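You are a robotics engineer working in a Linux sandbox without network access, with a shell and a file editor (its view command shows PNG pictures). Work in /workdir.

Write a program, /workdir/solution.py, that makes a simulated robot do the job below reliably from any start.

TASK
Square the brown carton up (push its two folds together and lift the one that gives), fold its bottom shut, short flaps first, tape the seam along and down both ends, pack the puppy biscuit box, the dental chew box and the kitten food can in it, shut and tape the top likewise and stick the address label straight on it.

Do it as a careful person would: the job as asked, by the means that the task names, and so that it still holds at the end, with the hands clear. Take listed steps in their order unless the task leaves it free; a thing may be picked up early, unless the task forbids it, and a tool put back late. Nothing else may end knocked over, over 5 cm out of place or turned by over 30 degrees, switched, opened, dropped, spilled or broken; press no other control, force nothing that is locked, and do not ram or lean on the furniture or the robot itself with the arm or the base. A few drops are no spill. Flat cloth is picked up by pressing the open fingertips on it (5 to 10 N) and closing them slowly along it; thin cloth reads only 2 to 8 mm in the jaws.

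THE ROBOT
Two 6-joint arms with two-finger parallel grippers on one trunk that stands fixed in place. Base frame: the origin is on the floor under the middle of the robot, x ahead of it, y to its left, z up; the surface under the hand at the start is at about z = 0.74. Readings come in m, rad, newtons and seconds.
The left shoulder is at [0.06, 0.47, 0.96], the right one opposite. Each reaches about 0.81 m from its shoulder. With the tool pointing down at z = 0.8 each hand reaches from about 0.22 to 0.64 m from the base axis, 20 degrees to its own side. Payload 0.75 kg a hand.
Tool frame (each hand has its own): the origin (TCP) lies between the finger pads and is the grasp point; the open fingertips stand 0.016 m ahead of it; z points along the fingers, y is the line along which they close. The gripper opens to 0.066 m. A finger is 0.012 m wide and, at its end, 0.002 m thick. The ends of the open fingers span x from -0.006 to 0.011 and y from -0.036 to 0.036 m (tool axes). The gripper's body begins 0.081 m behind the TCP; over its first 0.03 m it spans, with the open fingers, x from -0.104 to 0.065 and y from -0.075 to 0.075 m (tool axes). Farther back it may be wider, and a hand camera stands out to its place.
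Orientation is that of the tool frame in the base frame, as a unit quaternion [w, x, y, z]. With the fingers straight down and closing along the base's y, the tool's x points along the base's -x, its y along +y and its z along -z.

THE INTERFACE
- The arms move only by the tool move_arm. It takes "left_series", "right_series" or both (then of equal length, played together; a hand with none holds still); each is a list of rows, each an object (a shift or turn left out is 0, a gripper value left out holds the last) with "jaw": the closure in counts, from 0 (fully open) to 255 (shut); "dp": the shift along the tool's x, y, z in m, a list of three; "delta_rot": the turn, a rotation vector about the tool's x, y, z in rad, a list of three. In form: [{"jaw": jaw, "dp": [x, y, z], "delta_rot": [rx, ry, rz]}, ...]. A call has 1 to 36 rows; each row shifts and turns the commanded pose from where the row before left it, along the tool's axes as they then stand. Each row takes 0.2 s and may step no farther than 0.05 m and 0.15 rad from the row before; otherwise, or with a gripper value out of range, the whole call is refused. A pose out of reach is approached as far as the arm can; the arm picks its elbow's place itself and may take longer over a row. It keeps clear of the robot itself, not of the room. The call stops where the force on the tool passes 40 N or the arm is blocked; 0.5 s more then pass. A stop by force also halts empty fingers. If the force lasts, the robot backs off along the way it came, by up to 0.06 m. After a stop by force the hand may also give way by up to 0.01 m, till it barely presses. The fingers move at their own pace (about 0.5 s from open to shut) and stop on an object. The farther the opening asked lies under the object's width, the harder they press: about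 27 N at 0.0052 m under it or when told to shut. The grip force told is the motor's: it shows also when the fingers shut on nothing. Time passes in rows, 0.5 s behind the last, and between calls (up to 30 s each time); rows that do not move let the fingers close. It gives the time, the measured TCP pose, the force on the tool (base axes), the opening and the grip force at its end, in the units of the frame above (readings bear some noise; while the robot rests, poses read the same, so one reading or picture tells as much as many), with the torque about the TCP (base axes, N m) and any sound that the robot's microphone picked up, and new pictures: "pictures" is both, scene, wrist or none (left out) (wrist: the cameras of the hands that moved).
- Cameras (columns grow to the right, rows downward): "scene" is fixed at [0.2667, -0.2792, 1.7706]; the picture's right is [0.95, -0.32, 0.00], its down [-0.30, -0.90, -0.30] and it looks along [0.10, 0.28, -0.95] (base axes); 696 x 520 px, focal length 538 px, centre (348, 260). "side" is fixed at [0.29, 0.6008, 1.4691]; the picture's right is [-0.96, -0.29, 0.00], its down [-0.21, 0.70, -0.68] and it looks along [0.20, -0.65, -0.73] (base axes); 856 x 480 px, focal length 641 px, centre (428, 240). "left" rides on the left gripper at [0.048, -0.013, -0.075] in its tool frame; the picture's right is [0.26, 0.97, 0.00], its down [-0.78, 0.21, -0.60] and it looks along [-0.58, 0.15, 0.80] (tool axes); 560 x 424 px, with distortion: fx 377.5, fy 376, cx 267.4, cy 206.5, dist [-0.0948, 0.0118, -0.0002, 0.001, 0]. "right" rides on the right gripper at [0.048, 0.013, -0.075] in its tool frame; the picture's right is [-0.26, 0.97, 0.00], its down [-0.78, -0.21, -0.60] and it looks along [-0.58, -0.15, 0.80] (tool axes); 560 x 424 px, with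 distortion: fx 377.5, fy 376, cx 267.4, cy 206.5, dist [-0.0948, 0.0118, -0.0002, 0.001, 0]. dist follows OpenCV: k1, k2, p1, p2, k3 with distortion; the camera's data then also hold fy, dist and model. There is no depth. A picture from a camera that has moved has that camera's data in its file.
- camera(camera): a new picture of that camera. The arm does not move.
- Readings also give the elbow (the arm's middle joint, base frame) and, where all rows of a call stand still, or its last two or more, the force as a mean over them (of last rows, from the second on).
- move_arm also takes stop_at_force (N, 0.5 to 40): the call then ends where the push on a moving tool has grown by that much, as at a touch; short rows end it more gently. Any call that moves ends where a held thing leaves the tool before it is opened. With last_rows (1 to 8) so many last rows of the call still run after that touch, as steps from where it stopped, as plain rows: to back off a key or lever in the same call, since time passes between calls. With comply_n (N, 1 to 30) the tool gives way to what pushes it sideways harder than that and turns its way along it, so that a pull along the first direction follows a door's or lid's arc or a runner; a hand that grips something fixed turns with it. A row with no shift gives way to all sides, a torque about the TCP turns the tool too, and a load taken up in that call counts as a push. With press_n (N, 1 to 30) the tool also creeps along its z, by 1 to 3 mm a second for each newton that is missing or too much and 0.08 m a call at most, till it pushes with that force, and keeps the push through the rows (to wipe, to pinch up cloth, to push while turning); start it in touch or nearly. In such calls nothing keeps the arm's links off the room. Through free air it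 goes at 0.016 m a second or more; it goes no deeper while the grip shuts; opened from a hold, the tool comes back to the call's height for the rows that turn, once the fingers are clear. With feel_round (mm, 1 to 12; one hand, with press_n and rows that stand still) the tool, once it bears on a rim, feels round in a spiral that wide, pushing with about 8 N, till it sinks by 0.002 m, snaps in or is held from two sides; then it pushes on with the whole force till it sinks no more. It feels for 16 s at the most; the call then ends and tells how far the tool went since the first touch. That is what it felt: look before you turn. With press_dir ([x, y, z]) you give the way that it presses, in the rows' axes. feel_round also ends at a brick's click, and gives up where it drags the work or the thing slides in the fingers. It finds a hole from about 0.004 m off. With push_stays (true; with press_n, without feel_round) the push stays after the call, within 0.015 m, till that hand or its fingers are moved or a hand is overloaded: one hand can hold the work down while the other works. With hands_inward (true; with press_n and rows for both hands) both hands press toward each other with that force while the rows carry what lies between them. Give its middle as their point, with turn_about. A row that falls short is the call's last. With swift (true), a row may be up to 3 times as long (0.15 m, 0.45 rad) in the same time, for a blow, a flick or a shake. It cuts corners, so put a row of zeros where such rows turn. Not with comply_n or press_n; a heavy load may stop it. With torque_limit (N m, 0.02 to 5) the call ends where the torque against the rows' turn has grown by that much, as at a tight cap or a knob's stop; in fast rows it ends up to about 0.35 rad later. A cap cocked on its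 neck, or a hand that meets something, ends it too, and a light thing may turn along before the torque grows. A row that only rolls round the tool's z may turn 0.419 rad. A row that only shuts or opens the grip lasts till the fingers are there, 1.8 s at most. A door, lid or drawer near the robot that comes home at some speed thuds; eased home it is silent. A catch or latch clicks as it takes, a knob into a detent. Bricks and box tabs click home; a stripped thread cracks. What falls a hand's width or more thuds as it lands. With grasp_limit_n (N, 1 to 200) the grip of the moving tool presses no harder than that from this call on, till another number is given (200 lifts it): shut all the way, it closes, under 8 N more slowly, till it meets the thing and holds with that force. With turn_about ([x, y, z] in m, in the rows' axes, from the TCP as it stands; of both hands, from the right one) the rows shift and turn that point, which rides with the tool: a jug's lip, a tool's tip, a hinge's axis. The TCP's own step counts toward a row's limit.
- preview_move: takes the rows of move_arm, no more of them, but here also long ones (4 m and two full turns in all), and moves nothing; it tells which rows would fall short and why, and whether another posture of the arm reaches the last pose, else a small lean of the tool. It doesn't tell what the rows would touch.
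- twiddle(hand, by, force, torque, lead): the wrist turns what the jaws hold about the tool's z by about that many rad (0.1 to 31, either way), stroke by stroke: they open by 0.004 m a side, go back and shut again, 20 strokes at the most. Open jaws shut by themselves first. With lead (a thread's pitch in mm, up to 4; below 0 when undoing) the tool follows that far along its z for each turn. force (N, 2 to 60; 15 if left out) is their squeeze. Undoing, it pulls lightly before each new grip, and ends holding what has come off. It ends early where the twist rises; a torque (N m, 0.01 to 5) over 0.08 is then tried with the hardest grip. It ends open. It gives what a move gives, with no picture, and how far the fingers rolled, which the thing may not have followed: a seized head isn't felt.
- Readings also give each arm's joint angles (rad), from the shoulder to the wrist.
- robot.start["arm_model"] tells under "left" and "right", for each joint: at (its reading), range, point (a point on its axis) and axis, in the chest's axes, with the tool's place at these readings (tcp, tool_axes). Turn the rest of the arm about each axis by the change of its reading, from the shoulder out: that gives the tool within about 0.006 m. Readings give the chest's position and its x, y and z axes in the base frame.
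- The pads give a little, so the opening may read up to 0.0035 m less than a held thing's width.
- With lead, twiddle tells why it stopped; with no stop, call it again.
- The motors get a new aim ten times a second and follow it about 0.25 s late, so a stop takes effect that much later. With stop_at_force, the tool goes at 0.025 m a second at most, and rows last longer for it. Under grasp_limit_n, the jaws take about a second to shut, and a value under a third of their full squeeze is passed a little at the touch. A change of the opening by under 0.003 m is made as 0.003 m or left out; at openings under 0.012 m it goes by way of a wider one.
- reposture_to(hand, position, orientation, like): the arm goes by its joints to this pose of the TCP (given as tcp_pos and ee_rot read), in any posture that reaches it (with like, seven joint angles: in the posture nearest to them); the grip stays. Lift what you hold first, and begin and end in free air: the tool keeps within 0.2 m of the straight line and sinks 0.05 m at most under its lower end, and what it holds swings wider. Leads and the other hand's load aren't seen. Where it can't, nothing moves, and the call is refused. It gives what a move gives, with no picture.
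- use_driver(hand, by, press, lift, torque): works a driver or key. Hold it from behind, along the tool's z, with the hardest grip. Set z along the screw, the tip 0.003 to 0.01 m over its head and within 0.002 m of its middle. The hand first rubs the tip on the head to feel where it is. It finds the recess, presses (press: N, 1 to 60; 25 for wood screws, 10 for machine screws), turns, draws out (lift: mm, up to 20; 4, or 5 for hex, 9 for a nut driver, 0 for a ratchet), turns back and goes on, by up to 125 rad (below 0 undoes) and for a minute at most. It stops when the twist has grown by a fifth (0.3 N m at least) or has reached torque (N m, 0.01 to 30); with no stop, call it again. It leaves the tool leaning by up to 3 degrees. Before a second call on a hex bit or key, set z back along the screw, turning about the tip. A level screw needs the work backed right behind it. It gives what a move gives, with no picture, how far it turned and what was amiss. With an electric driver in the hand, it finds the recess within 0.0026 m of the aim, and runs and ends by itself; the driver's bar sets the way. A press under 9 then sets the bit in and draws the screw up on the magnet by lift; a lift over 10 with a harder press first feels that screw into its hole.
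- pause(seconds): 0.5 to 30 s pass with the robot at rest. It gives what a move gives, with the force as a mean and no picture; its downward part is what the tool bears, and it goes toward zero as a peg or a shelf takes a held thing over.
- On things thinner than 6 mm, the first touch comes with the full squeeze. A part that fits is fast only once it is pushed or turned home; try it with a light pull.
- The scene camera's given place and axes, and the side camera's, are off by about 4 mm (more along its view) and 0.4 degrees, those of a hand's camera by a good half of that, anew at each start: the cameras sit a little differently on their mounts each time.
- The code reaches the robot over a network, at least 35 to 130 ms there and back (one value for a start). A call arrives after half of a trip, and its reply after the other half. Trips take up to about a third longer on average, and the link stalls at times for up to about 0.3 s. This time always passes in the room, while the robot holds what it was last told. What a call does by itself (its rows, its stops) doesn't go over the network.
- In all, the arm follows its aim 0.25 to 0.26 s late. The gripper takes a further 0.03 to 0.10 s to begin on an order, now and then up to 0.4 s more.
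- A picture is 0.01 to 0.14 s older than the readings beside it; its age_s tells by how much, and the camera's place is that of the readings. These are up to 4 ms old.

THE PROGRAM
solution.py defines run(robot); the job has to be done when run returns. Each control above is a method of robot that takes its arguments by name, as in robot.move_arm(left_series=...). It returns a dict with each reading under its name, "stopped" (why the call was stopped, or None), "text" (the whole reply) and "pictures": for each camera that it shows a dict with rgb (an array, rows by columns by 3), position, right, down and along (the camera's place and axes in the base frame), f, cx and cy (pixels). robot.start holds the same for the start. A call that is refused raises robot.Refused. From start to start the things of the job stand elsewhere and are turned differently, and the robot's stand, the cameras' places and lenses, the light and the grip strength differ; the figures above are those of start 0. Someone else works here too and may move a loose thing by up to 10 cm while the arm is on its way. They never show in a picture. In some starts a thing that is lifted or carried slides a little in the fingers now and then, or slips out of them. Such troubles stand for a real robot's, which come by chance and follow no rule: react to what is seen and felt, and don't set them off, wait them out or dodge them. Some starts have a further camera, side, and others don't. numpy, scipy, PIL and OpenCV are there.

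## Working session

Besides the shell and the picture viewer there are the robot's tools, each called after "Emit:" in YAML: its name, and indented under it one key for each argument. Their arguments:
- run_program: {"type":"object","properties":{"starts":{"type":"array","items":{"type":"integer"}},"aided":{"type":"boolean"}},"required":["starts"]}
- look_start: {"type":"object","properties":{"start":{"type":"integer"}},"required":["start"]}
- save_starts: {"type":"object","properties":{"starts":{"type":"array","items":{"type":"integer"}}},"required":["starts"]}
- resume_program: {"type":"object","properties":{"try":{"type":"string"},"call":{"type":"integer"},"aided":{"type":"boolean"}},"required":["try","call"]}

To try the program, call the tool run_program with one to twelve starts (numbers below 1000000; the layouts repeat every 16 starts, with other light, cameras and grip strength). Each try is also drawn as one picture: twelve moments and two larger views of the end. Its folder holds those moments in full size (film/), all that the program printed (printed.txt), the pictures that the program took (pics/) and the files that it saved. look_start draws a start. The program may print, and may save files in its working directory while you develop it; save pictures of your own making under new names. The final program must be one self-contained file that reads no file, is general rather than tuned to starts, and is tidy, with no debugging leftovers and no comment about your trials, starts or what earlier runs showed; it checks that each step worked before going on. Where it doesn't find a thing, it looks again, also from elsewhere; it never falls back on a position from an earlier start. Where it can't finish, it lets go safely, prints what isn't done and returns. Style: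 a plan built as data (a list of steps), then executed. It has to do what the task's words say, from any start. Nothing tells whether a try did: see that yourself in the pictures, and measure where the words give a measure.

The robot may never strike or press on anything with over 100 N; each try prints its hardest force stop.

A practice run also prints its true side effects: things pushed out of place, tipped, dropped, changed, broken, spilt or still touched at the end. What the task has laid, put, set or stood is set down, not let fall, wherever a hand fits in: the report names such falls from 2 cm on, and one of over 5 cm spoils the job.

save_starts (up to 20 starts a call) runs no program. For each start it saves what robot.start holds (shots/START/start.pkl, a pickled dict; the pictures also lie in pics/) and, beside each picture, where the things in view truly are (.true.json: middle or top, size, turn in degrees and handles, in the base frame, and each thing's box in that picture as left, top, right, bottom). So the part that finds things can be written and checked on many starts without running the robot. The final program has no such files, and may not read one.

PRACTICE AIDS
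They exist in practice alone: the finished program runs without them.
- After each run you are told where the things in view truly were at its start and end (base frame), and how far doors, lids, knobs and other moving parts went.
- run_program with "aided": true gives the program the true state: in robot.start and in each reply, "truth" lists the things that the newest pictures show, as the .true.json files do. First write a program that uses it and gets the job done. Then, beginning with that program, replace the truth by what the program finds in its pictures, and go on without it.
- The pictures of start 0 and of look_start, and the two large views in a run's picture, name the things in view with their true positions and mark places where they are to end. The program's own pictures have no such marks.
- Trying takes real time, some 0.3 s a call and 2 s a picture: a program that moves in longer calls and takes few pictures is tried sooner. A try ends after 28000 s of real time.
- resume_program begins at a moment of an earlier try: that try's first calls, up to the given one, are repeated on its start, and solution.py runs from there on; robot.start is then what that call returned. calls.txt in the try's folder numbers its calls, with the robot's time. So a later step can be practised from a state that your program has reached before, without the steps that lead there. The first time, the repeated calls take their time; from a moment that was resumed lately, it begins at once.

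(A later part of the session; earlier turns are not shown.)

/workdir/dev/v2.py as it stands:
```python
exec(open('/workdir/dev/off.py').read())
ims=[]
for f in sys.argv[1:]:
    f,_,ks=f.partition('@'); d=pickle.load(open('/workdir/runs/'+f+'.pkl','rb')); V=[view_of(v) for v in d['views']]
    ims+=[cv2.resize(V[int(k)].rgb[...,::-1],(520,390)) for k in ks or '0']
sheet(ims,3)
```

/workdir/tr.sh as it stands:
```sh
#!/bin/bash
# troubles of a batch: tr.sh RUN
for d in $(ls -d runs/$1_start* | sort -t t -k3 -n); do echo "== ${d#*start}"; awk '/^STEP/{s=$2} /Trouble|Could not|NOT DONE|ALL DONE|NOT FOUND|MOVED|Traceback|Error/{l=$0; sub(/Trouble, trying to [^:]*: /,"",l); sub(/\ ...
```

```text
truly, at the start (base frame, m): brown carton middle [0.373, -0.189, 0.742], turned -88.0 degrees; puppy biscuit box middle [0.409, 0.07, 0.759], turned -117.0 degrees; brown carton inside top [0.328, -0.191, 0.828], turned -88.0 degrees; dental chew box middle [0.319, 0.175, 0.756], turned -173.0 degrees; kitten food can middle [0.293, 0.07, 0.759], turned -81.0 degrees; address label middle [0.544, 0.123, 0.815], turned -95.0 degrees; blue ball middle [0.339, 0.251, 0.762], turned -90.0 degrees; orange ball middle [0.277, 0.251, 0.762], turned -90.0 degrees; thumb nut middle [0.42, 0.22, 0.747], turned -90.0 degrees; brown carton left bottom flap middle [0.281, -0.158, 0.749], turned to 0.0 degrees (shut 90.0, open 0.0); pompom teaser middle [0.51, 0.217, 0.778], turned -90.0 degrees; brown carton front bottom flap middle [0.279, -0.193, 0.742], turned to 0.0 degrees (shut 90.0, open 0.0); yellow ball middle [0.339, 0.313, 0.762], turned -90.0 degrees; ball stand middle [0.308, 0.282, 0.744], turned -90.0 degrees; brown carton left wall middle [0.371, -0.154, 0.749], turned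 to 2.0 degrees (shut 90.0, open 0.0); green ball middle [0.277, 0.313, 0.762], turned -90.0 degrees
truly, at the end (base frame, m): brown carton middle [0.329, -0.23, 0.742], turned -82.0 degrees; puppy biscuit box middle [0.409, 0.07, 0.759], turned -117.0 degrees; brown carton inside top [0.285, -0.236, 0.828], turned -82.0 degrees; dental chew box middle [0.319, 0.175, 0.756], turned -173.0 degrees; kitten food can middle [0.293, 0.07, 0.759], turned -81.0 degrees; address label middle [0.544, 0.123, 0.815], turned -95.0 degrees; brown carton left bottom flap middle [0.235, -0.208, 0.749], turned to -0.9 degrees (shut 90.0, open 0.0); brown carton left wall middle [0.324, -0.195, 0.749], turned to 2.0 degrees (shut 90.0, open 0.0); brown carton back bottom flap middle [0.26, -0.412, 0.752], turned to 0.0 degrees (shut 90.0, open 0.0); brown carton front bottom flap middle [0.236, -0.243, 0.743], turned to 1.1 degrees (shut 90.0, open 0.0); brown carton left top flap middle [0.413, -0.183, 0.749], turned to -0.8 degrees (shut 90.0, open 0.0); brown carton back wall middle [0.353, -0.398, 0.752], turned to 178.0 degrees (shut 90.0, open 0.0); brown carton front top flap middle [0.422, -0.217, 0.742], turned to 0.6 degrees (shut 90.0, open 0.0); brown carton back top flap middle [0.446, -0.385, 0.752], turned to -1.0 degrees (shut 90.0, open 0.0); red tape gun middle [0.473, -0.565, 0.769], turned -4.0 degrees; label feeder middle [0.57, 0.121, 0.777], turned -95.0 degrees
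truly, parts that move: brown carton left bottom flap turns from 90 (shut) to 0 (open) degrees: 0 at the start, -0.9 to 0 on the way, -0.9 at the end; brown carton front bottom flap turns from 90 (shut) to 0 (open) degrees: 0 at the start, 0 to 1.1 on the way, 1.1 at the end; brown carton left wall turns from 90 (shut) to 0 (open) degrees: 2 at the start, 2 to 2.1 on the way, 2 at the end; brown carton back wall turns from 90 (shut) to 0 (open) degrees: 178 at the start, 177.9 to 178 on the way, 178 at the end; brown carton back bottom flap turns from 90 (shut) to 0 (open) degrees: 0 at the start, 0 to 0 on the way, 0 at the end; brown carton back top flap turns from 90 (shut) to 0 (open) degrees: 0 at the start, -1 to 0 on the way, -1 at the end; brown carton left top flap turns from 90 (shut) to 0 (open) degrees: 0 at the start, -0.8 to 0 on the way, -0.8 at the end; brown carton front top flap turns from 90 (shut) to 0 (open) degrees: 0 at the start, 0 to 0.6 on the way, 0.6 at the end

start 404: the program ran to its end; ended at 1130 s after 524 calls; force stops 0; side effects: none; picture: runs/149_start404/film.png
truly, at the start (base frame, m): brown carton middle [0.493, -0.005, 0.742], turned -84.0 degrees; puppy biscuit box middle [0.467, 0.215, 0.759], turned -90.0 degrees; brown carton inside top [0.449, -0.009, 0.828], turned -84.0 degrees; dental chew box middle [0.362, 0.3, 0.756], turned -76.0 degrees; kitten food can middle [0.325, 0.179, 0.759], turned -85.0 degrees; address label middle [0.555, 0.2, 0.815], turned -87.0 degrees; blue ball middle [0.389, 0.401, 0.762], turned -90.0 degrees; thumb nut middle [0.47, 0.37, 0.747], turned -90.0 degrees; pompom teaser middle [0.56, 0.367, 0.778], turned -90.0 degrees; brown carton left bottom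 flap middle [0.4, 0.021, 0.749], turned to 0.0 degrees (shut 90.0, open 0.0); brown carton front bottom flap middle [0.4, -0.015, 0.742], turned to 0.0 degrees (shut 90.0, open 0.0); orange ball middle [0.327, 0.401, 0.762], turned -90.0 degrees; yellow ball middle [0.389, 0.463, 0.762], turned -90.0 degrees; ball stand middle [0.358, 0.432, 0.744], turned -90.0 degrees; green ball middle [0.327, 0.463, 0.762], turned -90.0 degrees; brown carton left wall middle [0.489, 0.03, 0.749], turned to 2.0 degrees (shut 90.0, open 0.0)
truly, at the end (base frame, m): brown carton middle [0.362, -0.206, 0.792], turned 157.0 degrees; address label middle [0.407, -0.082, 0.845], turned -112.0 degrees; brown carton front top flap middle [0.379, -0.166, 0.843], turned to 90.2 degrees (shut 90.0, open 0.0); brown carton right top flap middle [0.322, -0.094, 0.839], turned to 90.0 degrees (shut 90.0, open 0.0); brown carton back top flap middle [0.41, -0.084, 0.843], turned to 90.3 degrees (shut 90.0, open 0.0); brown carton left top flap middle [0.466, -0.156, 0.839], turned to 90.0 degrees (shut 90.0, open 0.0); brown carton back wall middle [0.426, -0.044, 0.792], turned to 91.1 degrees (shut 90.0, open 0.0); brown carton right wall middle [0.282, -0.078, 0.792], turned to 88.9 degrees (shut 90.0, open 0.0); brown carton left wall middle [0.507, -0.172, 0.792], turned to 88.9 degrees (shut 90.0, open 0.0); red tape gun middle [0.472, -0.395, 0.769], turned 22.0 degrees; label feeder middle [0.581, 0.202, 0.777], turned -87.0 degrees
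truly, parts that move: brown carton left bottom flap turns from 90 (shut) to 0 (open) degrees: 0 at the start, 0 to 137.3 on the way, 89.7 at the end; brown carton front bottom flap turns from 90 (shut) to 0 (open) degrees: 0 at the start, 0 to 90.3 on the way, 90 at the end; brown carton left wall turns from 90 (shut) to 0 (open) degrees: 2 at the start, 2 to 133.9 on the way, 88.9 at the end; brown carton right bottom flap turns from 90 (shut) to 0 (open) degrees: -0 at the start, -0 to 137.4 on the way, 89.7 at the end; brown carton right wall turns from 90 (shut) to 0 (open) degrees: 2 at the start, 2 to 133.9 on the way, 88.9 at the end; brown carton back bottom flap turns from 90 (shut) to 0 (open) degrees: 0 at the start, 0 to 90.3 on the way, 90 at the end; brown carton back wall turns from 90 (shut) to 0 (open) degrees: 178 at the start, 46.1 to 178 on the way, 91.1 at the end; brown carton back top flap turns from 90 (shut) to 0 (open) degrees: 0 at the start, -0.7 to 90.3 on the way, 90.3 at the end

start 405: the program ran to its end; ended at 1067 s after 500 calls; force stops 0; side effects: none; picture: runs/149_start405/film.png
truly, at the start (base frame, m): brown carton middle [0.46, -0.113, 0.742], turned -90.0 degrees; puppy biscuit box middle [0.464, 0.168, 0.759], turned -101.0 degrees; brown carton inside top [0.415, -0.113, 0.828], turned -90.0 degrees; dental chew box middle [0.31, 0.194, 0.756], turned 70.0 degrees; kitten food can middle [0.343, 0.049, 0.759], turned 113.0 degrees; address label middle [0.575, 0.147, 0.815], turned -90.0 degrees; brown carton left bottom flap middle [0.37, -0.077, 0.749], turned to 0.0 degrees (shut 90.0, open 0.0); brown carton front bottom flap middle [0.366, -0.113, 0.742], turned to 0.0 degrees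 (shut 90.0, open 0.0); brown carton left wall middle [0.46, -0.077, 0.749], turned to 2.0 degrees (shut 90.0, open 0.0); brown carton back bottom flap middle [0.366, -0.282, 0.752], turned to 0.0 degrees (shut 90.0, open 0.0); brown carton left top flap middle [0.55, -0.077, 0.749], turned to 0.0 degrees (shut 90.0, open 0.0); brown carton back wall middle [0.46, -0.282, 0.752], turned to 178.0 degrees (shut 90.0, open 0.0); brown carton front top flap middle [0.554, -0.113, 0.742], turned to 0.0 degrees (shut 90.0, open 0.0); brown carton right bottom flap middle [0.37, -0.318, 0.745], turned to -0.0 degrees (shut 90.0, open 0.0); orange ball middle [0.327, 0.301, 0.762], turned -90.0 degrees; brown carton right wall middle [0.46, -0.318, 0.745], turned to 2.0 degrees (shut 90.0, open 0.0)
truly, at the end (base frame, m): brown carton middle [0.362, -0.216, 0.792], turned 156.0 degrees; address label middle [0.415, -0.097, 0.845], turned -113.0 degrees; brown carton front top flap middle [0.379, -0.177, 0.843], turned to 90.2 degrees (shut 90.0, open 0.0); brown carton right top flap middle [0.324, -0.104, 0.839], turned to 90.0 degrees (shut 90.0, open 0.0); brown carton back top flap middle [0.412, -0.096, 0.843], turned to 90.3 degrees (shut 90.0, open 0.0); brown carton left top flap middle [0.467, -0.168, 0.839], turned to 90.0 degrees (shut 90.0, open 0.0); brown carton right wall middle [0.284, -0.087, 0.792], turned to 89.1 degrees (shut 90.0, open 0.0); brown carton back wall middle [0.429, -0.056, 0.792], turned to 90.9 degrees (shut 90.0, open 0.0); brown carton left wall middle [0.507, -0.185, 0.792], turned to 89.1 degrees (shut 90.0, open 0.0); label feeder middle [0.601, 0.147, 0.777], turned -90.0 degrees; orange ball middle [0.327, 0.301, 0.762], turned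 -90.0 degrees; blue ball middle [0.389, 0.301, 0.762], turned -90.0 degrees; thumb nut middle [0.47, 0.27, 0.747], turned -90.0 degrees; pompom teaser middle [0.56, 0.267, 0.778], turned -90.0 degrees
truly, parts that move: brown carton left bottom flap turns from 90 (shut) to 0 (open) degrees: 0 at the start, 0 to 138.3 on the way, 89.7 at the end; brown carton front bottom flap turns from 90 (shut) to 0 (open) degrees: 0 at the start, -0.1 to 90.3 on the way, 90 at the end; brown carton left wall turns from 90 (shut) to 0 (open) degrees: 2 at the start, 2 to 133.6 on the way, 89.1 at the end; brown carton back bottom flap turns from 90 (shut) to 0 (open) degrees: 0 at the start, 0 to 90.3 on the way, 90 at the end; brown carton left top flap turns from 90 (shut) to 0 (open) degrees: 0 at the start, 0 to 131.9 on the way, 90 at the end; brown carton back wall turns from 90 (shut) to 0 (open) degrees: 178 at the start, 46.4 to 178 on the way, 90.9 at the end; brown carton front top flap turns from 90 (shut) to 0 (open) degrees: 0 at the start, -1 to 90.3 on the way, 90.2 at the end; brown carton right bottom flap turns from 90 (shut) to 0 (open) degrees: -0 at the start, -0 to 137.3 on the way, 89.7 at the end

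start 406: the program ran to its end; ended at 1084 s after 501 calls; force stops 0; side effects: none; picture: runs/149_start406/film.png
truly, at the start (base frame, m): brown carton middle [0.372, -0.172, 0.742], turned -92.0 degrees; puppy biscuit box middle [0.402, 0.034, 0.759], turned -146.0 degrees; brown carton inside top [0.327, -0.17, 0.828], turned -92.0 degrees; dental chew box middle [0.351, 0.153, 0.756], turned 117.0 degrees; kitten food can middle [0.289, 0.048, 0.759], turned -75.0 degrees; address label middle [0.529, 0.061, 0.815], turned -82.0 degrees; brown carton back wall middle [0.366, -0.342, 0.752], turned to 178.0 degrees (shut 90.0, open 0.0); brown carton back top flap middle [0.46, -0.345, 0.752], turned to 0.0 degrees (shut 90.0, open 0.0); brown carton left wall middle [0.373, -0.137, 0.749], turned to 2.0 degrees (shut 90.0, open 0.0); brown carton front top flap middle [0.466, -0.175, 0.742], turned to 0.0 degrees (shut 90.0, open 0.0); brown carton back bottom flap middle [0.272, -0.338, 0.752], turned to 0.0 degrees (shut 90.0, open 0.0); brown carton right wall middle [0.365, -0.377, 0.745], turned to 2.0 degrees (shut 90.0, open 0.0); brown carton left top flap middle [0.463, -0.14, 0.749], turned to 0.0 degrees (shut 90.0, open 0.0); brown carton front bottom flap middle [0.278, -0.168, 0.742], turned to 0.0 degrees (shut 90.0, open 0.0); brown carton left bottom flap middle [0.283, -0.133, 0.749], turned to 0.0 degrees (shut 90.0, open 0.0); brown carton right bottom flap middle [0.275, -0.373, 0.745], turned to -0.0 degrees (shut 90.0, open 0.0)
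truly, at the end (base frame, m): brown carton middle [0.342, -0.209, 0.792], turned 152.0 degrees; address label middle [0.397, -0.091, 0.845], turned -117.0 degrees; brown carton front top flap middle [0.363, -0.171, 0.843], turned to 90.1 degrees (shut 90.0, open 0.0); brown carton right top flap middle [0.313, -0.094, 0.839], turned to 90.0 degrees (shut 90.0, open 0.0); brown carton back top flap middle [0.401, -0.093, 0.843], turned to 90.3 degrees (shut 90.0, open 0.0); brown carton left top flap middle [0.45, -0.17, 0.839], turned to 90.0 degrees (shut 90.0, open 0.0); brown carton back wall middle [0.422, -0.055, 0.792], turned to 91.3 degrees (shut 90.0, open 0.0); brown carton right wall middle [0.275, -0.074, 0.792], turned to 88.7 degrees (shut 90.0, open 0.0); brown carton left wall middle [0.489, -0.19, 0.792], turned to 88.7 degrees (shut 90.0, open 0.0); brown carton right bottom flap middle [0.313, -0.094, 0.745], turned to 89.7 degrees (shut 90.0, open 0.0); label feeder middle [0.555, 0.065, 0.777], turned -82.0 degrees; thumb nut middle [0.42, 0.22, 0.747], turned -90.0 degrees; blue ball middle [0.339, 0.251, 0.762], turned -90.0 degrees; pompom teaser middle [0.51, 0.217, 0.778], turned -90.0 degrees; orange ball middle [0.277, 0.251, 0.762], turned -90.0 degrees; ball stand middle [0.308, 0.282, 0.744], turned -90.0 degrees
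truly, parts that move: brown carton back wall turns from 90 (shut) to 0 (open) degrees: 178 at the start, 47 to 178 on the way, 91.3 at the end; brown carton back top flap turns from 90 (shut) to 0 (open) degrees: 0 at the start, -0.1 to 90.3 on the way, 90.3 at the end; brown carton left wall turns from 90 (shut) to 0 (open) degrees: 2 at the start, 2 to 133 on the way, 88.7 at the end; brown carton front top flap turns from 90 (shut) to 0 (open) degrees: 0 at the start, -1 to 90.3 on the way, 90.1 at the end; brown carton back bottom flap turns from 90 (shut) to 0 (open) degrees: 0 at the start, 0 to 90.3 on the way, 90 at the end; brown carton right wall turns from 90 (shut) to 0 (open) degrees: 2 at the start, 2 to 133 on the way, 88.7 at the end; brown carton left top flap turns from 90 (shut) to 0 (open) degrees: 0 at the start, 0 to 131.2 on the way, 90 at the end; brown carton front bottom flap turns from 90 (shut) to 0 (open) degrees: 0 at the start, 0 to 90.3 on the way, 90 at the end

start 407: the program ran to its end; ended at 1158 s after 545 calls; force stops 0; side effects: none; picture: runs/149_start407/film.png
truly, at the start (base frame, m): brown carton middle [0.444, -0.113, 0.742], turned -96.0 degrees; puppy biscuit box middle [0.48, 0.149, 0.759], turned 88.0 degrees; brown carton inside top [0.4, -0.109, 0.828], turned -96.0 degrees; dental chew box middle [0.335, 0.221, 0.756], turned 1.0 degrees; kitten food can middle [0.356, 0.087, 0.759], turned 114.0 degrees; address label middle [0.595, 0.13, 0.815], turned -105.0 degrees; blue ball middle [0.389, 0.301, 0.762], turned -90.0 degrees; orange ball middle [0.327, 0.301, 0.762], turned -90.0 degrees; thumb nut middle [0.47, 0.27, 0.747], turned -90.0 degrees; ball stand middle [0.358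, 0.332, 0.744], turned -90.0 degrees; yellow ball middle [0.389, 0.363, 0.762], turned -90.0 degrees; pompom teaser middle [0.56, 0.267, 0.778], turned -90.0 degrees; green ball middle [0.327, 0.363, 0.762], turned -90.0 degrees; brown carton left bottom flap middle [0.358, -0.069, 0.749], turned to 0.0 degrees (shut 90.0, open 0.0); brown carton front bottom flap middle [0.351, -0.104, 0.742], turned to 0.0 degrees (shut 90.0, open 0.0); label feeder middle [0.62, 0.123, 0.777], turned -105.0 degrees
truly, at the end (base frame, m): brown carton middle [0.352, -0.213, 0.792], turned 156.0 degrees; address label middle [0.399, -0.084, 0.845], turned -112.0 degrees; brown carton front top flap middle [0.37, -0.173, 0.843], turned to 90.1 degrees (shut 90.0, open 0.0); brown carton right top flap middle [0.314, -0.1, 0.839], turned to 90.0 degrees (shut 90.0, open 0.0); brown carton back top flap middle [0.401, -0.092, 0.843], turned to 90.3 degrees (shut 90.0, open 0.0); brown carton left top flap middle [0.457, -0.165, 0.839], turned to 90.0 degrees (shut 90.0, open 0.0); brown carton back wall middle [0.418, -0.052, 0.792], turned to 91.3 degrees (shut 90.0, open 0.0); brown carton right wall middle [0.274, -0.084, 0.792], turned to 88.7 degrees (shut 90.0, open 0.0); brown carton left wall middle [0.497, -0.181, 0.792], turned to 88.7 degrees (shut 90.0, open 0.0); label feeder middle [0.62, 0.123, 0.777], turned -105.0 degrees; orange ball middle [0.327, 0.301, 0.762], turned -90.0 degrees; blue ball middle [0.389, 0.301, 0.762], turned -90.0 degrees; thumb nut middle [0.47, 0.27, 0.747], turned -90.0 degrees; pompom teaser middle [0.56, 0.267, 0.778], turned -90.0 degrees
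truly, parts that move: brown carton left bottom flap turns from 90 (shut) to 0 (open) degrees: 0 at the start, 0 to 137.7 on the way, 89.7 at the end; brown carton front bottom flap turns from 90 (shut) to 0 (open) degrees: 0 at the start, 0 to 90.3 on the way, 90 at the end; brown carton back wall turns from 90 (shut) to 0 (open) degrees: 178 at the start, 45.5 to 178 on the way, 91.3 at the end; brown carton back bottom flap turns from 90 (shut) to 0 (open) degrees: 0 at the start, 0 to 90.3 on the way, 90 at the end; brown carton right wall turns from 90 (shut) to 0 (open) degrees: 2 at the start, 2 to 134.5 on the way, 88.7 at the end; brown carton right bottom flap turns from 90 (shut) to 0 (open) degrees: -0 at the start, -0 to 137.2 on the way, 89.7 at the end; brown carton right top flap turns from 90 (shut) to 0 (open) degrees: -0 at the start, -0 to 127.8 on the way, 90 at the end; brown carton back top flap turns from 90 (shut) to 0 (open) degrees: 0 at the start, -0.4 to 90.3 on the way, 90.3 at the end

start 408: the program ran to its end; ended at 1144 s after 512 calls; force stops 0; side effects: none; picture: runs/149_start408/film.png
truly, at the start (base frame, m): brown carton middle [0.433, -0.139, 0.742], turned -71.0 degrees; puppy biscuit box middle [0.424, 0.103, 0.759], turned 88.0 degrees; brown carton inside top [0.391, -0.153, 0.828], turned -71.0 degrees; dental chew box middle [0.39, 0.22, 0.756], turned 153.0 degrees; kitten food can middle [0.318, 0.08, 0.759], turned -88.0 degrees; address label middle [0.604, 0.088, 0.815], turned -84.0 degrees; brown carton left bottom flap middle [0.336, -0.134, 0.749], turned to 0.0 degrees (shut 90.0, open 0.0); orange ball middle [0.327, 0.301, 0.762], turned -90.0 degrees; blue ball middle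 [0.389, 0.301, 0.762], turned -90.0 degrees; brown carton front bottom flap middle [0.344, -0.169, 0.742], turned to 0.0 degrees (shut 90.0, open 0.0); brown carton left wall middle [0.421, -0.106, 0.749], turned to 2.0 degrees (shut 90.0, open 0.0); thumb nut middle [0.47, 0.27, 0.747], turned -90.0 degrees; ball stand middle [0.358, 0.332, 0.744], turned -90.0 degrees; green ball middle [0.327, 0.363, 0.762], turned -90.0 degrees; brown carton left top flap middle [0.507, -0.077, 0.749], turned to 0.0 degrees (shut 90.0, open 0.0); yellow ball middle [0.389, 0.363, 0.762], turned -90.0 degrees
truly, at the end (base frame, m): brown carton middle [0.366, -0.208, 0.792], turned 159.0 degrees; address label middle [0.41, -0.084, 0.845], turned -112.0 degrees; brown carton front top flap middle [0.381, -0.168, 0.843], turned to 90.2 degrees (shut 90.0, open 0.0); brown carton right top flap middle [0.322, -0.096, 0.839], turned to 90.0 degrees (shut 90.0, open 0.0); brown carton back top flap middle [0.409, -0.085, 0.843], turned to 90.3 degrees (shut 90.0, open 0.0); brown carton left top flap middle [0.468, -0.156, 0.839], turned to 90.0 degrees (shut 90.0, open 0.0); brown carton back wall middle [0.425, -0.044, 0.792], turned to 91.6 degrees (shut 90.0, open 0.0); brown carton right wall middle [0.282, -0.082, 0.792], turned to 88.4 degrees (shut 90.0, open 0.0); brown carton left wall middle [0.509, -0.17, 0.792], turned to 88.4 degrees (shut 90.0, open 0.0); orange ball middle [0.327, 0.301, 0.762], turned -90.0 degrees; blue ball middle [0.389, 0.301, 0.762], turned -90.0 degrees; label feeder middle [0.63, 0.09, 0.777], turned -84.0 degrees; thumb nut middle [0.47, 0.27, 0.747], turned -90.0 degrees; pompom teaser middle [0.56, 0.267, 0.778], turned -90.0 degrees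; ball stand middle [0.358, 0.332, 0.744], turned -90.0 degrees
truly, parts that move: brown carton left bottom flap turns from 90 (shut) to 0 (open) degrees: 0 at the start, 0 to 137.3 on the way, 89.7 at the end; brown carton front bottom flap turns from 90 (shut) to 0 (open) degrees: 0 at the start, -0.1 to 90.3 on the way, 90 at the end; brown carton left wall turns from 90 (shut) to 0 (open) degrees: 2 at the start, 2 to 132.5 on the way, 88.4 at the end; brown carton left top flap turns from 90 (shut) to 0 (open) degrees: 0 at the start, 0 to 131.6 on the way, 90 at the end; brown carton back bottom flap turns from 90 (shut) to 0 (open) degrees: 0 at the start, 0 to 90.3 on the way, 90 at the end; brown carton back wall turns from 90 (shut) to 0 (open) degrees: 178 at the start, 47.5 to 178 on the way, 91.6 at the end; brown carton back top flap turns from 90 (shut) to 0 (open) degrees: 0 at the start, -0.8 to 90.3 on the way, 90.3 at the end; brown carton front top flap turns from 90 (shut) to 0 (open) degrees: 0 at the start, 0 to 90.3 on the way, 90.2 at the end

start 409: the program ran to its end; ended at 1196 s after 582 calls; force stops 0; side effects: none; picture: runs/149_start409/film.png
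truly, at the start (base frame, m): brown carton middle [0.423, -0.127, 0.742], turned -87.0 degrees; puppy biscuit box middle [0.477, 0.121, 0.759], turned 15.0 degrees; brown carton inside top [0.379, -0.129, 0.828], turned -87.0 degrees; dental chew box middle [0.33, 0.197, 0.756], turned -179.0 degrees; kitten food can middle [0.342, 0.096, 0.759], turned 113.0 degrees; address label middle [0.601, 0.118, 0.815], turned -100.0 degrees; brown carton left bottom flap middle [0.332, -0.096, 0.749], turned to 0.0 degrees (shut 90.0, open 0.0); brown carton front bottom flap middle [0.329, -0.131, 0.742], turned to 0.0 degrees (shut 90.0, open 0.0); orange ball middle [0.327, 0.301, 0.762], turned -90.0 degrees; blue ball middle [0.389, 0.301, 0.762], turned -90.0 degrees; brown carton left wall middle [0.421, -0.092, 0.749], turned to 2.0 degrees (shut 90.0, open 0.0); brown carton back bottom flap middle [0.338, -0.301, 0.752], turned to 0.0 degrees (shut 90.0, open 0.0); green ball middle [0.327, 0.363, 0.762], turned -90.0 degrees; thumb nut middle [0.47, 0.27, 0.747], turned -90.0 degrees; ball stand middle [0.358, 0.332, 0.744], turned -90.0 degrees; yellow ball middle [0.389, 0.363, 0.762], turned -90.0 degrees
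truly, at the end (base frame, m): brown carton middle [0.359, -0.212, 0.792], turned 155.0 degrees; address label middle [0.405, -0.086, 0.845], turned -114.0 degrees; brown carton front top flap middle [0.377, -0.173, 0.843], turned to 90.1 degrees (shut 90.0, open 0.0); brown carton right top flap middle [0.322, -0.099, 0.839], turned to 90.0 degrees (shut 90.0, open 0.0); brown carton back top flap middle [0.41, -0.092, 0.843], turned to 90.3 degrees (shut 90.0, open 0.0); brown carton left top flap middle [0.464, -0.166, 0.839], turned to 90.0 degrees (shut 90.0, open 0.0); brown carton back wall middle [0.428, -0.053, 0.792], turned to 91.3 degrees (shut 90.0, open 0.0); brown carton right wall middle [0.282, -0.082, 0.792], turned to 88.7 degrees (shut 90.0, open 0.0); brown carton left wall middle [0.504, -0.183, 0.792], turned to 88.7 degrees (shut 90.0, open 0.0); orange ball middle [0.327, 0.301, 0.762], turned -90.0 degrees; label feeder middle [0.627, 0.114, 0.777], turned -100.0 degrees; blue ball middle [0.389, 0.301, 0.762], turned -90.0 degrees; thumb nut middle [0.47, 0.27, 0.747], turned -90.0 degrees; pompom teaser middle [0.56, 0.267, 0.778], turned -90.0 degrees; ball stand middle [0.358, 0.332, 0.744], turned -90.0 degrees
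truly, parts that move: brown carton left bottom flap turns from 90 (shut) to 0 (open) degrees: 0 at the start, 0 to 137.6 on the way, 89.7 at the end; brown carton front bottom flap turns from 90 (shut) to 0 (open) degrees: 0 at the start, 0 to 90.3 on the way, 90 at the end; brown carton left wall turns from 90 (shut) to 0 (open) degrees: 2 at the start, 2 to 133.4 on the way, 88.7 at the end; brown carton back bottom flap turns from 90 (shut) to 0 (open) degrees: 0 at the start, -0.1 to 90.3 on the way, 90 at the end; brown carton right bottom flap turns from 90 (shut) to 0 (open) degrees: -0 at the start, -0 to 137.3 on the way, 89.7 at the end; brown carton right wall turns from 90 (shut) to 0 (open) degrees: 2 at the start, 2 to 133.4 on the way, 88.7 at the end; brown carton back wall turns from 90 (shut) to 0 (open) degrees: 178 at the start, 46.6 to 178 on the way, 91.3 at the end; brown carton right top flap turns from 90 (shut) to 0 (open) degrees: -0 at the start, -0.1 to 127.8 on the way, 90 at the end

start 410: the program ran to its end; ended at 1155 s after 518 calls; force stops 0; side effects: none; picture: runs/149_start410/film.png
truly, at the start (base frame, m): brown carton middle [0.441, -0.136, 0.742], turned -93.0 degrees; puppy biscuit box middle [0.417, 0.115, 0.759], turned 126.0 degrees; brown carton inside top [0.396, -0.133, 0.828], turned -93.0 degrees; dental chew box middle [0.303, 0.148, 0.756], turned 15.0 degrees; kitten food can middle [0.295, 0.04, 0.759], turned -127.0 degrees; address label middle [0.534, 0.087, 0.815], turned -106.0 degrees; brown carton back bottom flap middle [0.337, -0.3, 0.752], turned to 0.0 degrees (shut 90.0, open 0.0); brown carton front bottom flap middle [0.347, -0.13, 0.742], turned to 0.0 degrees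 (shut 90.0, open 0.0); brown carton back wall middle [0.431, -0.305, 0.752], turned to 178.0 degrees (shut 90.0, open 0.0); brown carton left bottom flap middle [0.353, -0.096, 0.749], turned to 0.0 degrees (shut 90.0, open 0.0); brown carton left wall middle [0.443, -0.101, 0.749], turned to 2.0 degrees (shut 90.0, open 0.0); blue ball middle [0.339, 0.251, 0.762], turned -90.0 degrees; orange ball middle [0.277, 0.251, 0.762], turned -90.0 degrees; brown carton back top flap middle [0.525, -0.311, 0.752], turned to 0.0 degrees (shut 90.0, open 0.0); brown carton front top flap middle [0.534, -0.141, 0.742], turned to 0.0 degrees (shut 90.0, open 0.0); thumb nut middle [0.42, 0.22, 0.747], turned -90.0 degrees
truly, at the end (base frame, m): brown carton middle [0.343, -0.205, 0.792], turned 152.0 degrees; address label middle [0.399, -0.085, 0.845], turned -116.0 degrees; brown carton front top flap middle [0.364, -0.167, 0.843], turned to 90.1 degrees (shut 90.0, open 0.0); brown carton right top flap middle [0.313, -0.09, 0.839], turned to 90.0 degrees (shut 90.0, open 0.0); brown carton back top flap middle [0.401, -0.088, 0.843], turned to 90.3 degrees (shut 90.0, open 0.0); brown carton left top flap middle [0.452, -0.165, 0.839], turned to 90.0 degrees (shut 90.0, open 0.0); brown carton back wall middle [0.422, -0.05, 0.792], turned to 91.3 degrees (shut 90.0, open 0.0); brown carton right wall middle [0.275, -0.071, 0.792], turned to 88.7 degrees (shut 90.0, open 0.0); brown carton left wall middle [0.49, -0.185, 0.792], turned to 88.7 degrees (shut 90.0, open 0.0); brown carton right bottom flap middle [0.313, -0.09, 0.745], turned to 89.7 degrees (shut 90.0, open 0.0); label feeder middle [0.559, 0.08, 0.777], turned -106.0 degrees; thumb nut middle [0.42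, 0.22, 0.747], turned -90.0 degrees; blue ball middle [0.339, 0.251, 0.762], turned -90.0 degrees; pompom teaser middle [0.51, 0.217, 0.778], turned -90.0 degrees; orange ball middle [0.277, 0.251, 0.762], turned -90.0 degrees; ball stand middle [0.308, 0.282, 0.744], turned -90.0 degrees
truly, parts that move: brown carton back bottom flap turns from 90 (shut) to 0 (open) degrees: 0 at the start, 0 to 90.3 on the way, 90 at the end; brown carton front bottom flap turns from 90 (shut) to 0 (open) degrees: 0 at the start, 0 to 90.3 on the way, 90 at the end; brown carton back wall turns from 90 (shut) to 0 (open) degrees: 178 at the start, 45.6 to 178 on the way, 91.3 at the end; brown carton left bottom flap turns from 90 (shut) to 0 (open) degrees: 0 at the start, 0 to 137.3 on the way, 89.7 at the end; brown carton left wall turns from 90 (shut) to 0 (open) degrees: 2 at the start, 2 to 134.4 on the way, 88.7 at the end; brown carton back top flap turns from 90 (shut) to 0 (open) degrees: 0 at the start, -1.5 to 90.3 on the way, 90.3 at the end; brown carton front top flap turns from 90 (shut) to 0 (open) degrees: 0 at the start, -1.5 to 90.3 on the way, 90.1 at the end; brown carton right bottom flap turns from 90 (shut) to 0 (open) degrees: -0 at the start, -0 to 137.2 on the way, 89.7 at the end

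start 411: the program ran to its end; ended at 1035 s after 405 calls; force stops 1, the hardest at 57 N; side effects: none; picture: runs/149_start411/film.png
truly, at the start (base frame, m): brown carton middle [0.369, -0.159, 0.742], turned -76.0 degrees; puppy biscuit box middle [0.486, 0.105, 0.759], turned -74.0 degrees; brown carton inside top [0.325, -0.169, 0.828], turned -76.0 degrees; dental chew box middle [0.349, 0.145, 0.756], turned 7.0 degrees; kitten food can middle [0.328, 0.036, 0.759], turned 60.0 degrees; address label middle [0.597, 0.083, 0.815], turned -98.0 degrees; brown carton front bottom flap middle [0.278, -0.18, 0.742], turned to 0.0 degrees (shut 90.0, open 0.0); brown carton left wall middle [0.361, -0.124, 0.749], turned to 2.0 degrees (shut 90.0, open 0.0); brown carton back wall middle [0.409, -0.324, 0.752], turned to 178.0 degrees (shut 90.0, open 0.0); brown carton left bottom flap middle [0.273, -0.145, 0.749], turned to 0.0 degrees (shut 90.0, open 0.0); brown carton back bottom flap middle [0.317, -0.346, 0.752], turned to 0.0 degrees (shut 90.0, open 0.0); brown carton right wall middle [0.417, -0.358, 0.745], turned to 2.0 degrees (shut 90.0, open 0.0); brown carton right bottom flap middle [0.329, -0.379, 0.745], turned to -0.0 degrees (shut 90.0, open 0.0); brown carton front top flap middle [0.46, -0.137, 0.742], turned to 0.0 degrees (shut 90.0, open 0.0); brown carton left top flap middle [0.448, -0.103, 0.749], turned to 0.0 degrees (shut 90.0, open 0.0); orange ball middle [0.327, 0.301, 0.762], turned -90.0 degrees
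truly, at the end (base frame, m): brown carton middle [0.306, -0.183, 0.876], turned -39.0 degrees; puppy biscuit box middle [0.486, 0.105, 0.759], turned -74.0 degrees; brown carton inside top [0.36, -0.115, 0.921], turned -39.0 degrees; dental chew box middle [0.349, 0.145, 0.756], turned 7.0 degrees; kitten food can middle [0.328, 0.071, 0.759], turned 59.0 degrees; address label middle [0.597, 0.083, 0.815], turned -98.0 degrees; brown carton left bottom flap middle [0.3, -0.069, 0.923], turned to 90.0 degrees (shut 90.0, open 0.0); brown carton right bottom flap middle [0.425, -0.165, 0.923], turned to 90.0 degrees (shut 90.0, open 0.0); brown carton right wall middle [0.458, -0.193, 0.876], turned to 87.8 degrees (shut 90.0, open 0.0); brown carton left wall middle [0.268, -0.041, 0.876], turned to 87.8 degrees (shut 90.0, open 0.0); brown carton back bottom flap middle [0.393, -0.085, 0.927], turned to 90.3 degrees (shut 90.0, open 0.0); brown carton front bottom flap middle [0.333, -0.149, 0.927], turned to 90.2 degrees (shut 90.0, open 0.0); brown carton back wall middle [0.42, -0.051, 0.876], turned to 92.2 degrees (shut 90.0, open 0.0); brown carton right top flap middle [0.457, -0.193, 0.787], turned to 1.0 degrees (shut 90.0, open 0.0); brown carton left top flap middle [0.268, -0.041, 0.787], turned to 0.0 degrees (shut 90.0, open 0.0); red tape gun middle [0.494, -0.514, 0.769], turned 11.0 degrees
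truly, parts that move: brown carton front bottom flap turns from 90 (shut) to 0 (open) degrees: 0 at the start, -0.1 to 90.3 on the way, 90.2 at the end; brown carton left wall turns from 90 (shut) to 0 (open) degrees: 2 at the start, 2 to 135 on the way, 87.8 at the end; brown carton back wall turns from 90 (shut) to 0 (open) degrees: 178 at the start, 45 to 178 on the way, 92.2 at the end; brown carton left bottom flap turns from 90 (shut) to 0 (open) degrees: 0 at the start, -2 to 137.3 on the way, 90 at the end; brown carton back bottom flap turns from 90 (shut) to 0 (open) degrees: 0 at the start, 0 to 90.3 on the way, 90.3 at the end; brown carton right wall turns from 90 (shut) to 0 (open) degrees: 2 at the start, 2 to 135 on the way, 87.8 at the end; brown carton right bottom flap turns from 90 (shut) to 0 (open) degrees: -0 at the start, -0 to 136.9 on the way, 90 at the end; brown carton front top flap turns from 90 (shut) to 0 (open) degrees: 0 at the start, 0 to 4.1 on the way, 0.9 at the end
```

```bash
cd /workdir; cp -r src /tmp/src_149; ./tr.sh 149 | cut -c1-190
```

```text
== 400
  7:147   see[216] puppy biscui q0.40/3 NOT FOUND C[423,-323,792] y-179 t90 
  7:150   see[222] puppy biscui q0.44/4 NOT FOUND C[423,-323,792] y-179 t90 
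  7:153   see[228] puppy biscui q0.43/4 NOT FOUND C[423,-323,792] y-179 t90 wall=88 
  7:156   see[234] puppy biscui q0.36/4 NOT FOUND C[423,-323,792] y-179 t90 wall=88 
  7:158 the puppy biscuit box is never where it was seen.
  7:168   see[254] puppy biscui q0.40/3 NOT FOUND C[423,-323,792] y-179 t90 
  7:171   see[260] puppy biscui q0.43/4 NOT FOUND C[423,-323,792] y-179 t90 wall=88 
  7:174   see[266] puppy biscui q0.37/4 NOT FOUND C[423,-323,792] y-179 t90 
  7:177   see[272] puppy biscui q0.40/4 NOT FOUND C[423,-323,792] y-179 t90 
  7:179 the puppy biscuit box is never where it was seen.
  7:189   see[292] puppy biscui q0.43/4 NOT FOUND C[423,-323,792] y-179 t90 wall=88 
  7:192   see[298] puppy biscui q0.39/3 NOT FOUND C[423,-323,792] y-179 t90 
  7:195   see[304] puppy biscui q0.41/4 NOT FOUND C[423,-323,792] y-179 t90 
  7:198   see[310] puppy biscui q0.35/4 NOT FOUND C[423,-323,792] y-179 t90 
  7:200 the puppy biscuit box is never where it was seen.
  7:210   see[330] puppy biscui q0.42/3 NOT FOUND C[423,-323,792] y-179 t90 
  7:213   see[336] puppy biscui q0.38/3 NOT FOUND C[423,-323,792] y-179 t90 
  7:216   see[342] puppy biscui q0.35/4 NOT FOUND C[423,-323,792] y-179 t90 wall=88 
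  7:219   see[348] puppy biscui q0.39/4 NOT FOUND C[423,-323,792] y-179 t90 wall=88 
  7:221 the puppy biscuit box is never where it was seen.
  7:231   see[368] puppy biscui q0.38/4 NOT FOUND C[423,-323,792] y-179 t90 wall=88 
  7:234   see[374] puppy biscui q0.39/4 NOT FOUND C[423,-323,792] y-179 t90 
  7:237   see[380] puppy biscui q0.36/3 NOT FOUND C[423,-323,792] y-179 t90 
  7:240   see[386] puppy biscui q0.44/5 NOT FOUND C[423,-323,792] y-179 t90 wall=88 
  7:242 the puppy biscuit box is never where it was seen.
  7:252   see[406] puppy biscui q0.38/4 NOT FOUND C[423,-323,792] y-179 t90 wall=88 
  7:255   see[412] puppy biscui q0.36/4 NOT FOUND C[423,-323,792] y-179 t90 wall=88 
  7:258   see[418] puppy biscui q0.36/3 NOT FOUND C[423,-323,792] y-179 t90 
  7:261   see[424] puppy biscui q0.39/4 NOT FOUND C[423,-323,792] y-179 t90 wall=88 
  7:263 the puppy biscuit box is never where it was seen.
  7:273   see[444] puppy biscui q0.35/3 NOT FOUND C[423,-323,792] y-179 t90 
  7:276   see[450] puppy biscui q0.40/4 NOT FOUND C[423,-323,792] y-179 t90 
  7:279   see[456] puppy biscui q0.35/5 NOT FOUND C[423,-323,792] y-179 t90 
  7:282   see[462] puppy biscui q0.41/4 NOT FOUND C[423,-323,792] y-179 t90 
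  7:284 the puppy biscuit box is never where it was seen.
  7:294   see[482] puppy biscui q0.41/3 NOT FOUND C[423,-323,792] y-179 t90 
  7:297   see[488] puppy biscui q0.42/2 NOT FOUND C[423,-323,792] y-179 t90 
  7:300   see[494] puppy biscui q0.43/3 NOT FOUND C[423,-323,792] y-179 t90 
  7:303   see[500] puppy biscui q0.38/4 NOT FOUND C[423,-323,792] y-179 t90 
  7:305 the puppy biscuit box is never where it was seen.
  7:312 NOT DONE pack the puppy biscuit box
  checks 1x1 7x8
== 401
  1:13    MOVED [33] puppy biscuit box [481,86,759]->[469,138,759]
  1:17    MOVED [36] puppy biscuit box [470,137,759]->[427,167,759]
  14:363 ALL DONE
  checks 1x1
== 402
  1:23    MOVED [45] dental chew box [389,29,756]->[367,43,756]
  14:357 ALL DONE
  checks 1x1
== 403
  1:20 the carton tilts and does not open.
  1:25    MOVED [49] red tape gun [472,-545,769]->[473,-565,769]
  1:31 the arms have no room for squaring.
  1:41 the arms have no room for squaring.
  1:51 the arms have no room for squaring.
  1:61 the arms have no room for squaring.
  1:71 the arms have no room for squaring.
  1:81 the arms have no room for squaring.
  1:91 the arms have no room for squaring.
  1:98 NOT DONE square the carton up
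  checks 1x8
== 404
  1:38    MOVED [67] red tape gun [476,-388,769]->[481,-421,769]
  7:162    MOVED [231] puppy biscuit box [467,215,759]->[433,214,759]
  14:372 ALL DONE
  checks 1x1
== 405
  8:177    MOVED [256] puppy biscuit box [421,-271,766]->[417,-290,768]
  14:353 ALL DONE
  checks 1x1
== 406
  1:16    MOVED [36] puppy biscuit box [403,32,758]->[390,55,759]
  14:350 ALL DONE
  checks 1x1
== 407
  7:148    MOVED [216] puppy biscuit box [480,149,759]->[413,188,759]
  7:154 the left hand has no proper hold of the puppy biscuit box.
  7:170 the left hand has no proper hold of the puppy biscuit box.
  14:385 ALL DONE
  checks 1x1 7x2
== 408
  1:22    MOVED [45] puppy biscuit box [425,102,759]->[403,116,759]
  14:361 ALL DONE
  checks 1x1
== 409
  1:19 a move was stopped (stopped in row 2 (right hand): the arm was blocked; the commanded pose is now the mea
  1:37 the carton tilts and does not open.
  7:196    MOVED [273] puppy biscuit box [333,-44,759]->[396,-92,759]
  7:202 the right hand has no proper hold of the puppy biscuit box.
  7:218    MOVED [302] puppy biscuit box [405,-99,758]->[383,-51,759]
  7:220   see[306] puppy biscui q0.42/3 NOT FOUND C[413,-322,792] y-180 t90 wall=88 bb=90 fb=90 rb=90 
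  14:416 ALL DONE
  checks 1x3 7x1
== 410
  8:191    MOVED [275] dental chew box [303,148,756]->[264,182,756]
  8:195 something is in the way of the dental chew box.
  14:362 ALL DONE
  checks 1x1 8x1
== 411
  1:26 the arms have no room for dragging.
  1:35 the arms have no room for dragging.
  1:44 the arms have no room for dragging.
  1:56 a move was stopped (stopped in row 13 (right hand): the force on the tool passed its limit at 57 N 
  1:80    MOVED [116] kitten food can [330,33,759]->[328,71,759]
  5:248    MOVED [344] red tape gun [496,-512,782]->[492,-513,770]
  5:295 NOT DONE tape the bottom
  checks 1x6 5x4
```

```bash
cd /workdir; sed -n 140,152p runs/149_start400/log.txt | cut -c1-170; python3 dev/v2.py 149_start400/look216@0 149_start400/look222@0 149_start400/look234@0 149_start409/look306@0 149_start400/look220@01 2>&1 | tail -3; echo; sed -n 1,45p runs/149_start403/log.txt | cut -c1-200
```

```text
   .[206] r[431,-304,892] m[0,0,1] F[1,0,2] w45 C[433,-305,792] y-169 t90 wall=88 fb=90 lb=90 rb=90  
   .[207] r[420,-322,892] m[1,1,2] F[3,2,-2] w3 C[423,-323,795] y-179 t91 wall=88 fb=90 lb=90 rb=90  
   .[208] r[420,-322,892] m[1,1,4] F[2,1,-1] w45 C[423,-323,792] y-179 t90 wall=88 fb=90 lb=90 rb=90  
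   .[209] r[420,-322,952] m[1,1,2] F[1,-1,-3] w45 C[423,-323,792] y-179 t90 wall=88 fb=90  
  see[214] brown carton q0.74/1 [421,-238] [2,90,-3,0,-1,1] err[2,-2,1] 0.6 | C[423,-323,792] y-179 t90 wall=88 bb=90 fb=90 rb=90 
  plan passing_over 0.0 pitch:15
  plan passing_over 0.0 pitch:15
  see[216] puppy biscui q0.40/3 NOT FOUND C[423,-323,792] y-179 t90 
  see[220] puppy biscui q0.51/3 [366,485] 123 err[-79,348] 28.5 z0.759 t0
  plan passing_over 0.0 pitch:15
  see[222] puppy biscui q0.44/4 NOT FOUND C[423,-323,792] y-179 t90 
  see[226] puppy biscui q0.53/3 [356,480] 122 err[-89,343] 27.8 z0.759 t0
  plan passing_over 0.0 pitch:15

STEP 0 find the things [0] t=0
  see[30] brown carton q0.60/1 [366,-191] [92,178,0,0,0,0] err[-7,-2,0] -0.1 | C[373,-189,742] y-88 t0 
  see[30] tape gun q0.75/3 [368,-554] -0
  see[30] address labe q0.65/4 [541,120] -6 err[-3,-3] -1.4 z0.815 t0
  see[30] puppy biscui q0.81/2 [406,66] -118 err[-3,-4] -0.6 z0.759 t0
  see[30] dental chew  q0.88/3 [316,172] 6 err[-3,-3] -0.7 z0.756 t0
  see[30] kitten food  q0.87/4 [289,67] 0 err[-4,-3] -9.0 z0.759 t0
STEP 1 square the carton up [30] t=55.5
  plan scripts 1.0 left_tilt:15 right_tilt:-15 slide:0.03
  plan squaring 1.0 left_tilt:15 right_tilt:-15 slide:0.03
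  see[33] brown carton q0.61/1 [368,-192] [92,178,0,0,0,0] err[-6,-2,0] -0.1 | C[373,-189,742] y-88 t0 wall=2.0 
   .[34] l[364,-58,762] m[1,3,-3] F[-1,2,1] w0 r[378,-483,772] m[0,-1,0] F[0,0,1] w24 C[373,-189,742] y-88 t0 wall=2.0  
   .[35] l[364,-58,741] m[-2,0,-1] F[-3,6,6] w0 r[379,-500,748] m[-1,4,0] F[-4,3,9] w23 C[373,-189,742] y-88 t0 wall=2.0  
   .[36] l[364,-58,741] m[-1,-1,-1] F[-5,10,12] w0 r[379,-500,748] m[-1,4,1] F[-4,4,8] w23 C[373,-189,742] y-88 t0 wall=2.0  
   .[37] l[364,-71,742] m[0,-6,1] F[-4,12,1] w0 r[378,-470,752] m[1,-2,1] F[2,-7,-2] w26 C[372,-194,742] y-88 t0 wall=2.0  
   .[38] l[364,-71,742] m[0,-8,3] F[-2,22,1] w0 r[378,-470,752] m[0,-2,1] F[3,-19,-2] w28 C[373,-195,742] y-88 t0 wall=2.1  
   .[39] l[364,-71,742] m[0,-9,3] F[-4,25,0] w0 r[378,-469,770] m[0,-2,2] F[4,-22,-2] w29 C[373,-196,748] y-88 t2 wall=2.1  
   .[40] l[364,-71,742] m[1,-7,1] F[-3,13,4] w0 r[377,-448,831] m[2,-16,2] F[0,-13,0] w27 C[373,-193,765] y-88 t11 wall=2.0  
   .[41] l[364,-59,744] m[1,-3,0] F[2,-5,-1] w0 r[378,-482,754] m[0,-6,-1] F[-2,1,1] w24 C[372,-179,742] y-89 t0 wall=2.0  
Trouble, trying to square the carton up: the carton tilts and does not open.
   .[42]  C[372,-178,742] y-89 t0 wall=2.0  
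   .[43]  C[372,-178,743] y-89 t0 wall=2.0  
   .[44] l[365,-62,794] m[0,0,1] F[1,-2,-2] w0 r[378,-488,803] m[0,-2,-1] F[-1,1,-2] w24 C[372,-176,777] y-89 t8 wall=2.0  
  see[46] brown carton q0.54/1 [369,-178] [89,167,0,0,0,0] err[-6,0,-7] -2.1 | C[372,-176,777] y-89 t8 wall=2.0 
   MOVED [49] red tape gun [472,-545,769]->[473,-565,769]
  see[51] brown carton q0.73/1 [324,-232] [98,178,0,0,0,0] err[-6,-2,0] -0.5 | C[329,-230,742] y-82 t0 wall=2.0 
  CHECK FAILED
  plan scripts 1025.1 along:0.035 left_roll:-1 slide:0.03
  plan write 6452.0 x:0.38 y:-0.04 along:0.02 left_tilt:-15 slide:0.03 left_along:0.04 left_drag_roll:-1
  plan squaring 1025.1 along:0.035 left_roll:-1 slide:0.03
Trouble, trying to square the carton up: the arms have no room for squaring.
   .[52]  C[329,-230,742] y-82 t0 wall=2.0  thud
   .[53]  C[329,-230,742] y-82 t0 wall=2.0  
   .[54] l[282,-110,1010] m[1,0,2] F[0,-1,-2] w66 r[242,-348,1019] m[-2,0,0] F[-1,1,-2] w66 C[329,-230,742] y-82 t0 wall=2.0  
  see[56] brown carton q0.83/1 [324,-230] [98,178,0,0,0,0] err[-6,0,0] -0.5 | C[329,-230,742] y-82 t0 wall=2.0 
  see[61] brown carton q0.70/1 [323,-233] [98,178,0,0,0,0] err[-6,-4,-1] -0.4 | C[329,-230,742] y-82 t0 wall=2.0 
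  CHECK FAILED
  plan scripts 1019.2 along:-0.02 right_tilt:-15 slide:0.03
  plan write 6442.1 x:0.38 y:-0.04 along:0.02 left_tilt:-15 slide:0.03 left_along:0.04 left_drag_roll:-1
  plan squaring 1019.2 along:-0.02 right_tilt:-15 slide:0.03
Trouble, trying to square the carton up: the arms have no room for squaring.
   .[62]  C[329,-230,742] y-82 t0 wall=2.0  
   .[63]  C[329,-230,742] y-82 t0 wall=2.0  
   .[64] l[259,-155,989] m[-1,0,2] F[1,0,-2] w66 r[203,-392,1006] m[0,-1,2] F[0,-2,-2] w66 C[329,-230,742] y-82 t0 wall=2.0  
  see[66] brown carton q0.83/1 [323,-230] [98,178,0,0,0,0] err[-6,0,0] -0.4 | C[329,-230,742] y-82 t0 wall=2.0 
```

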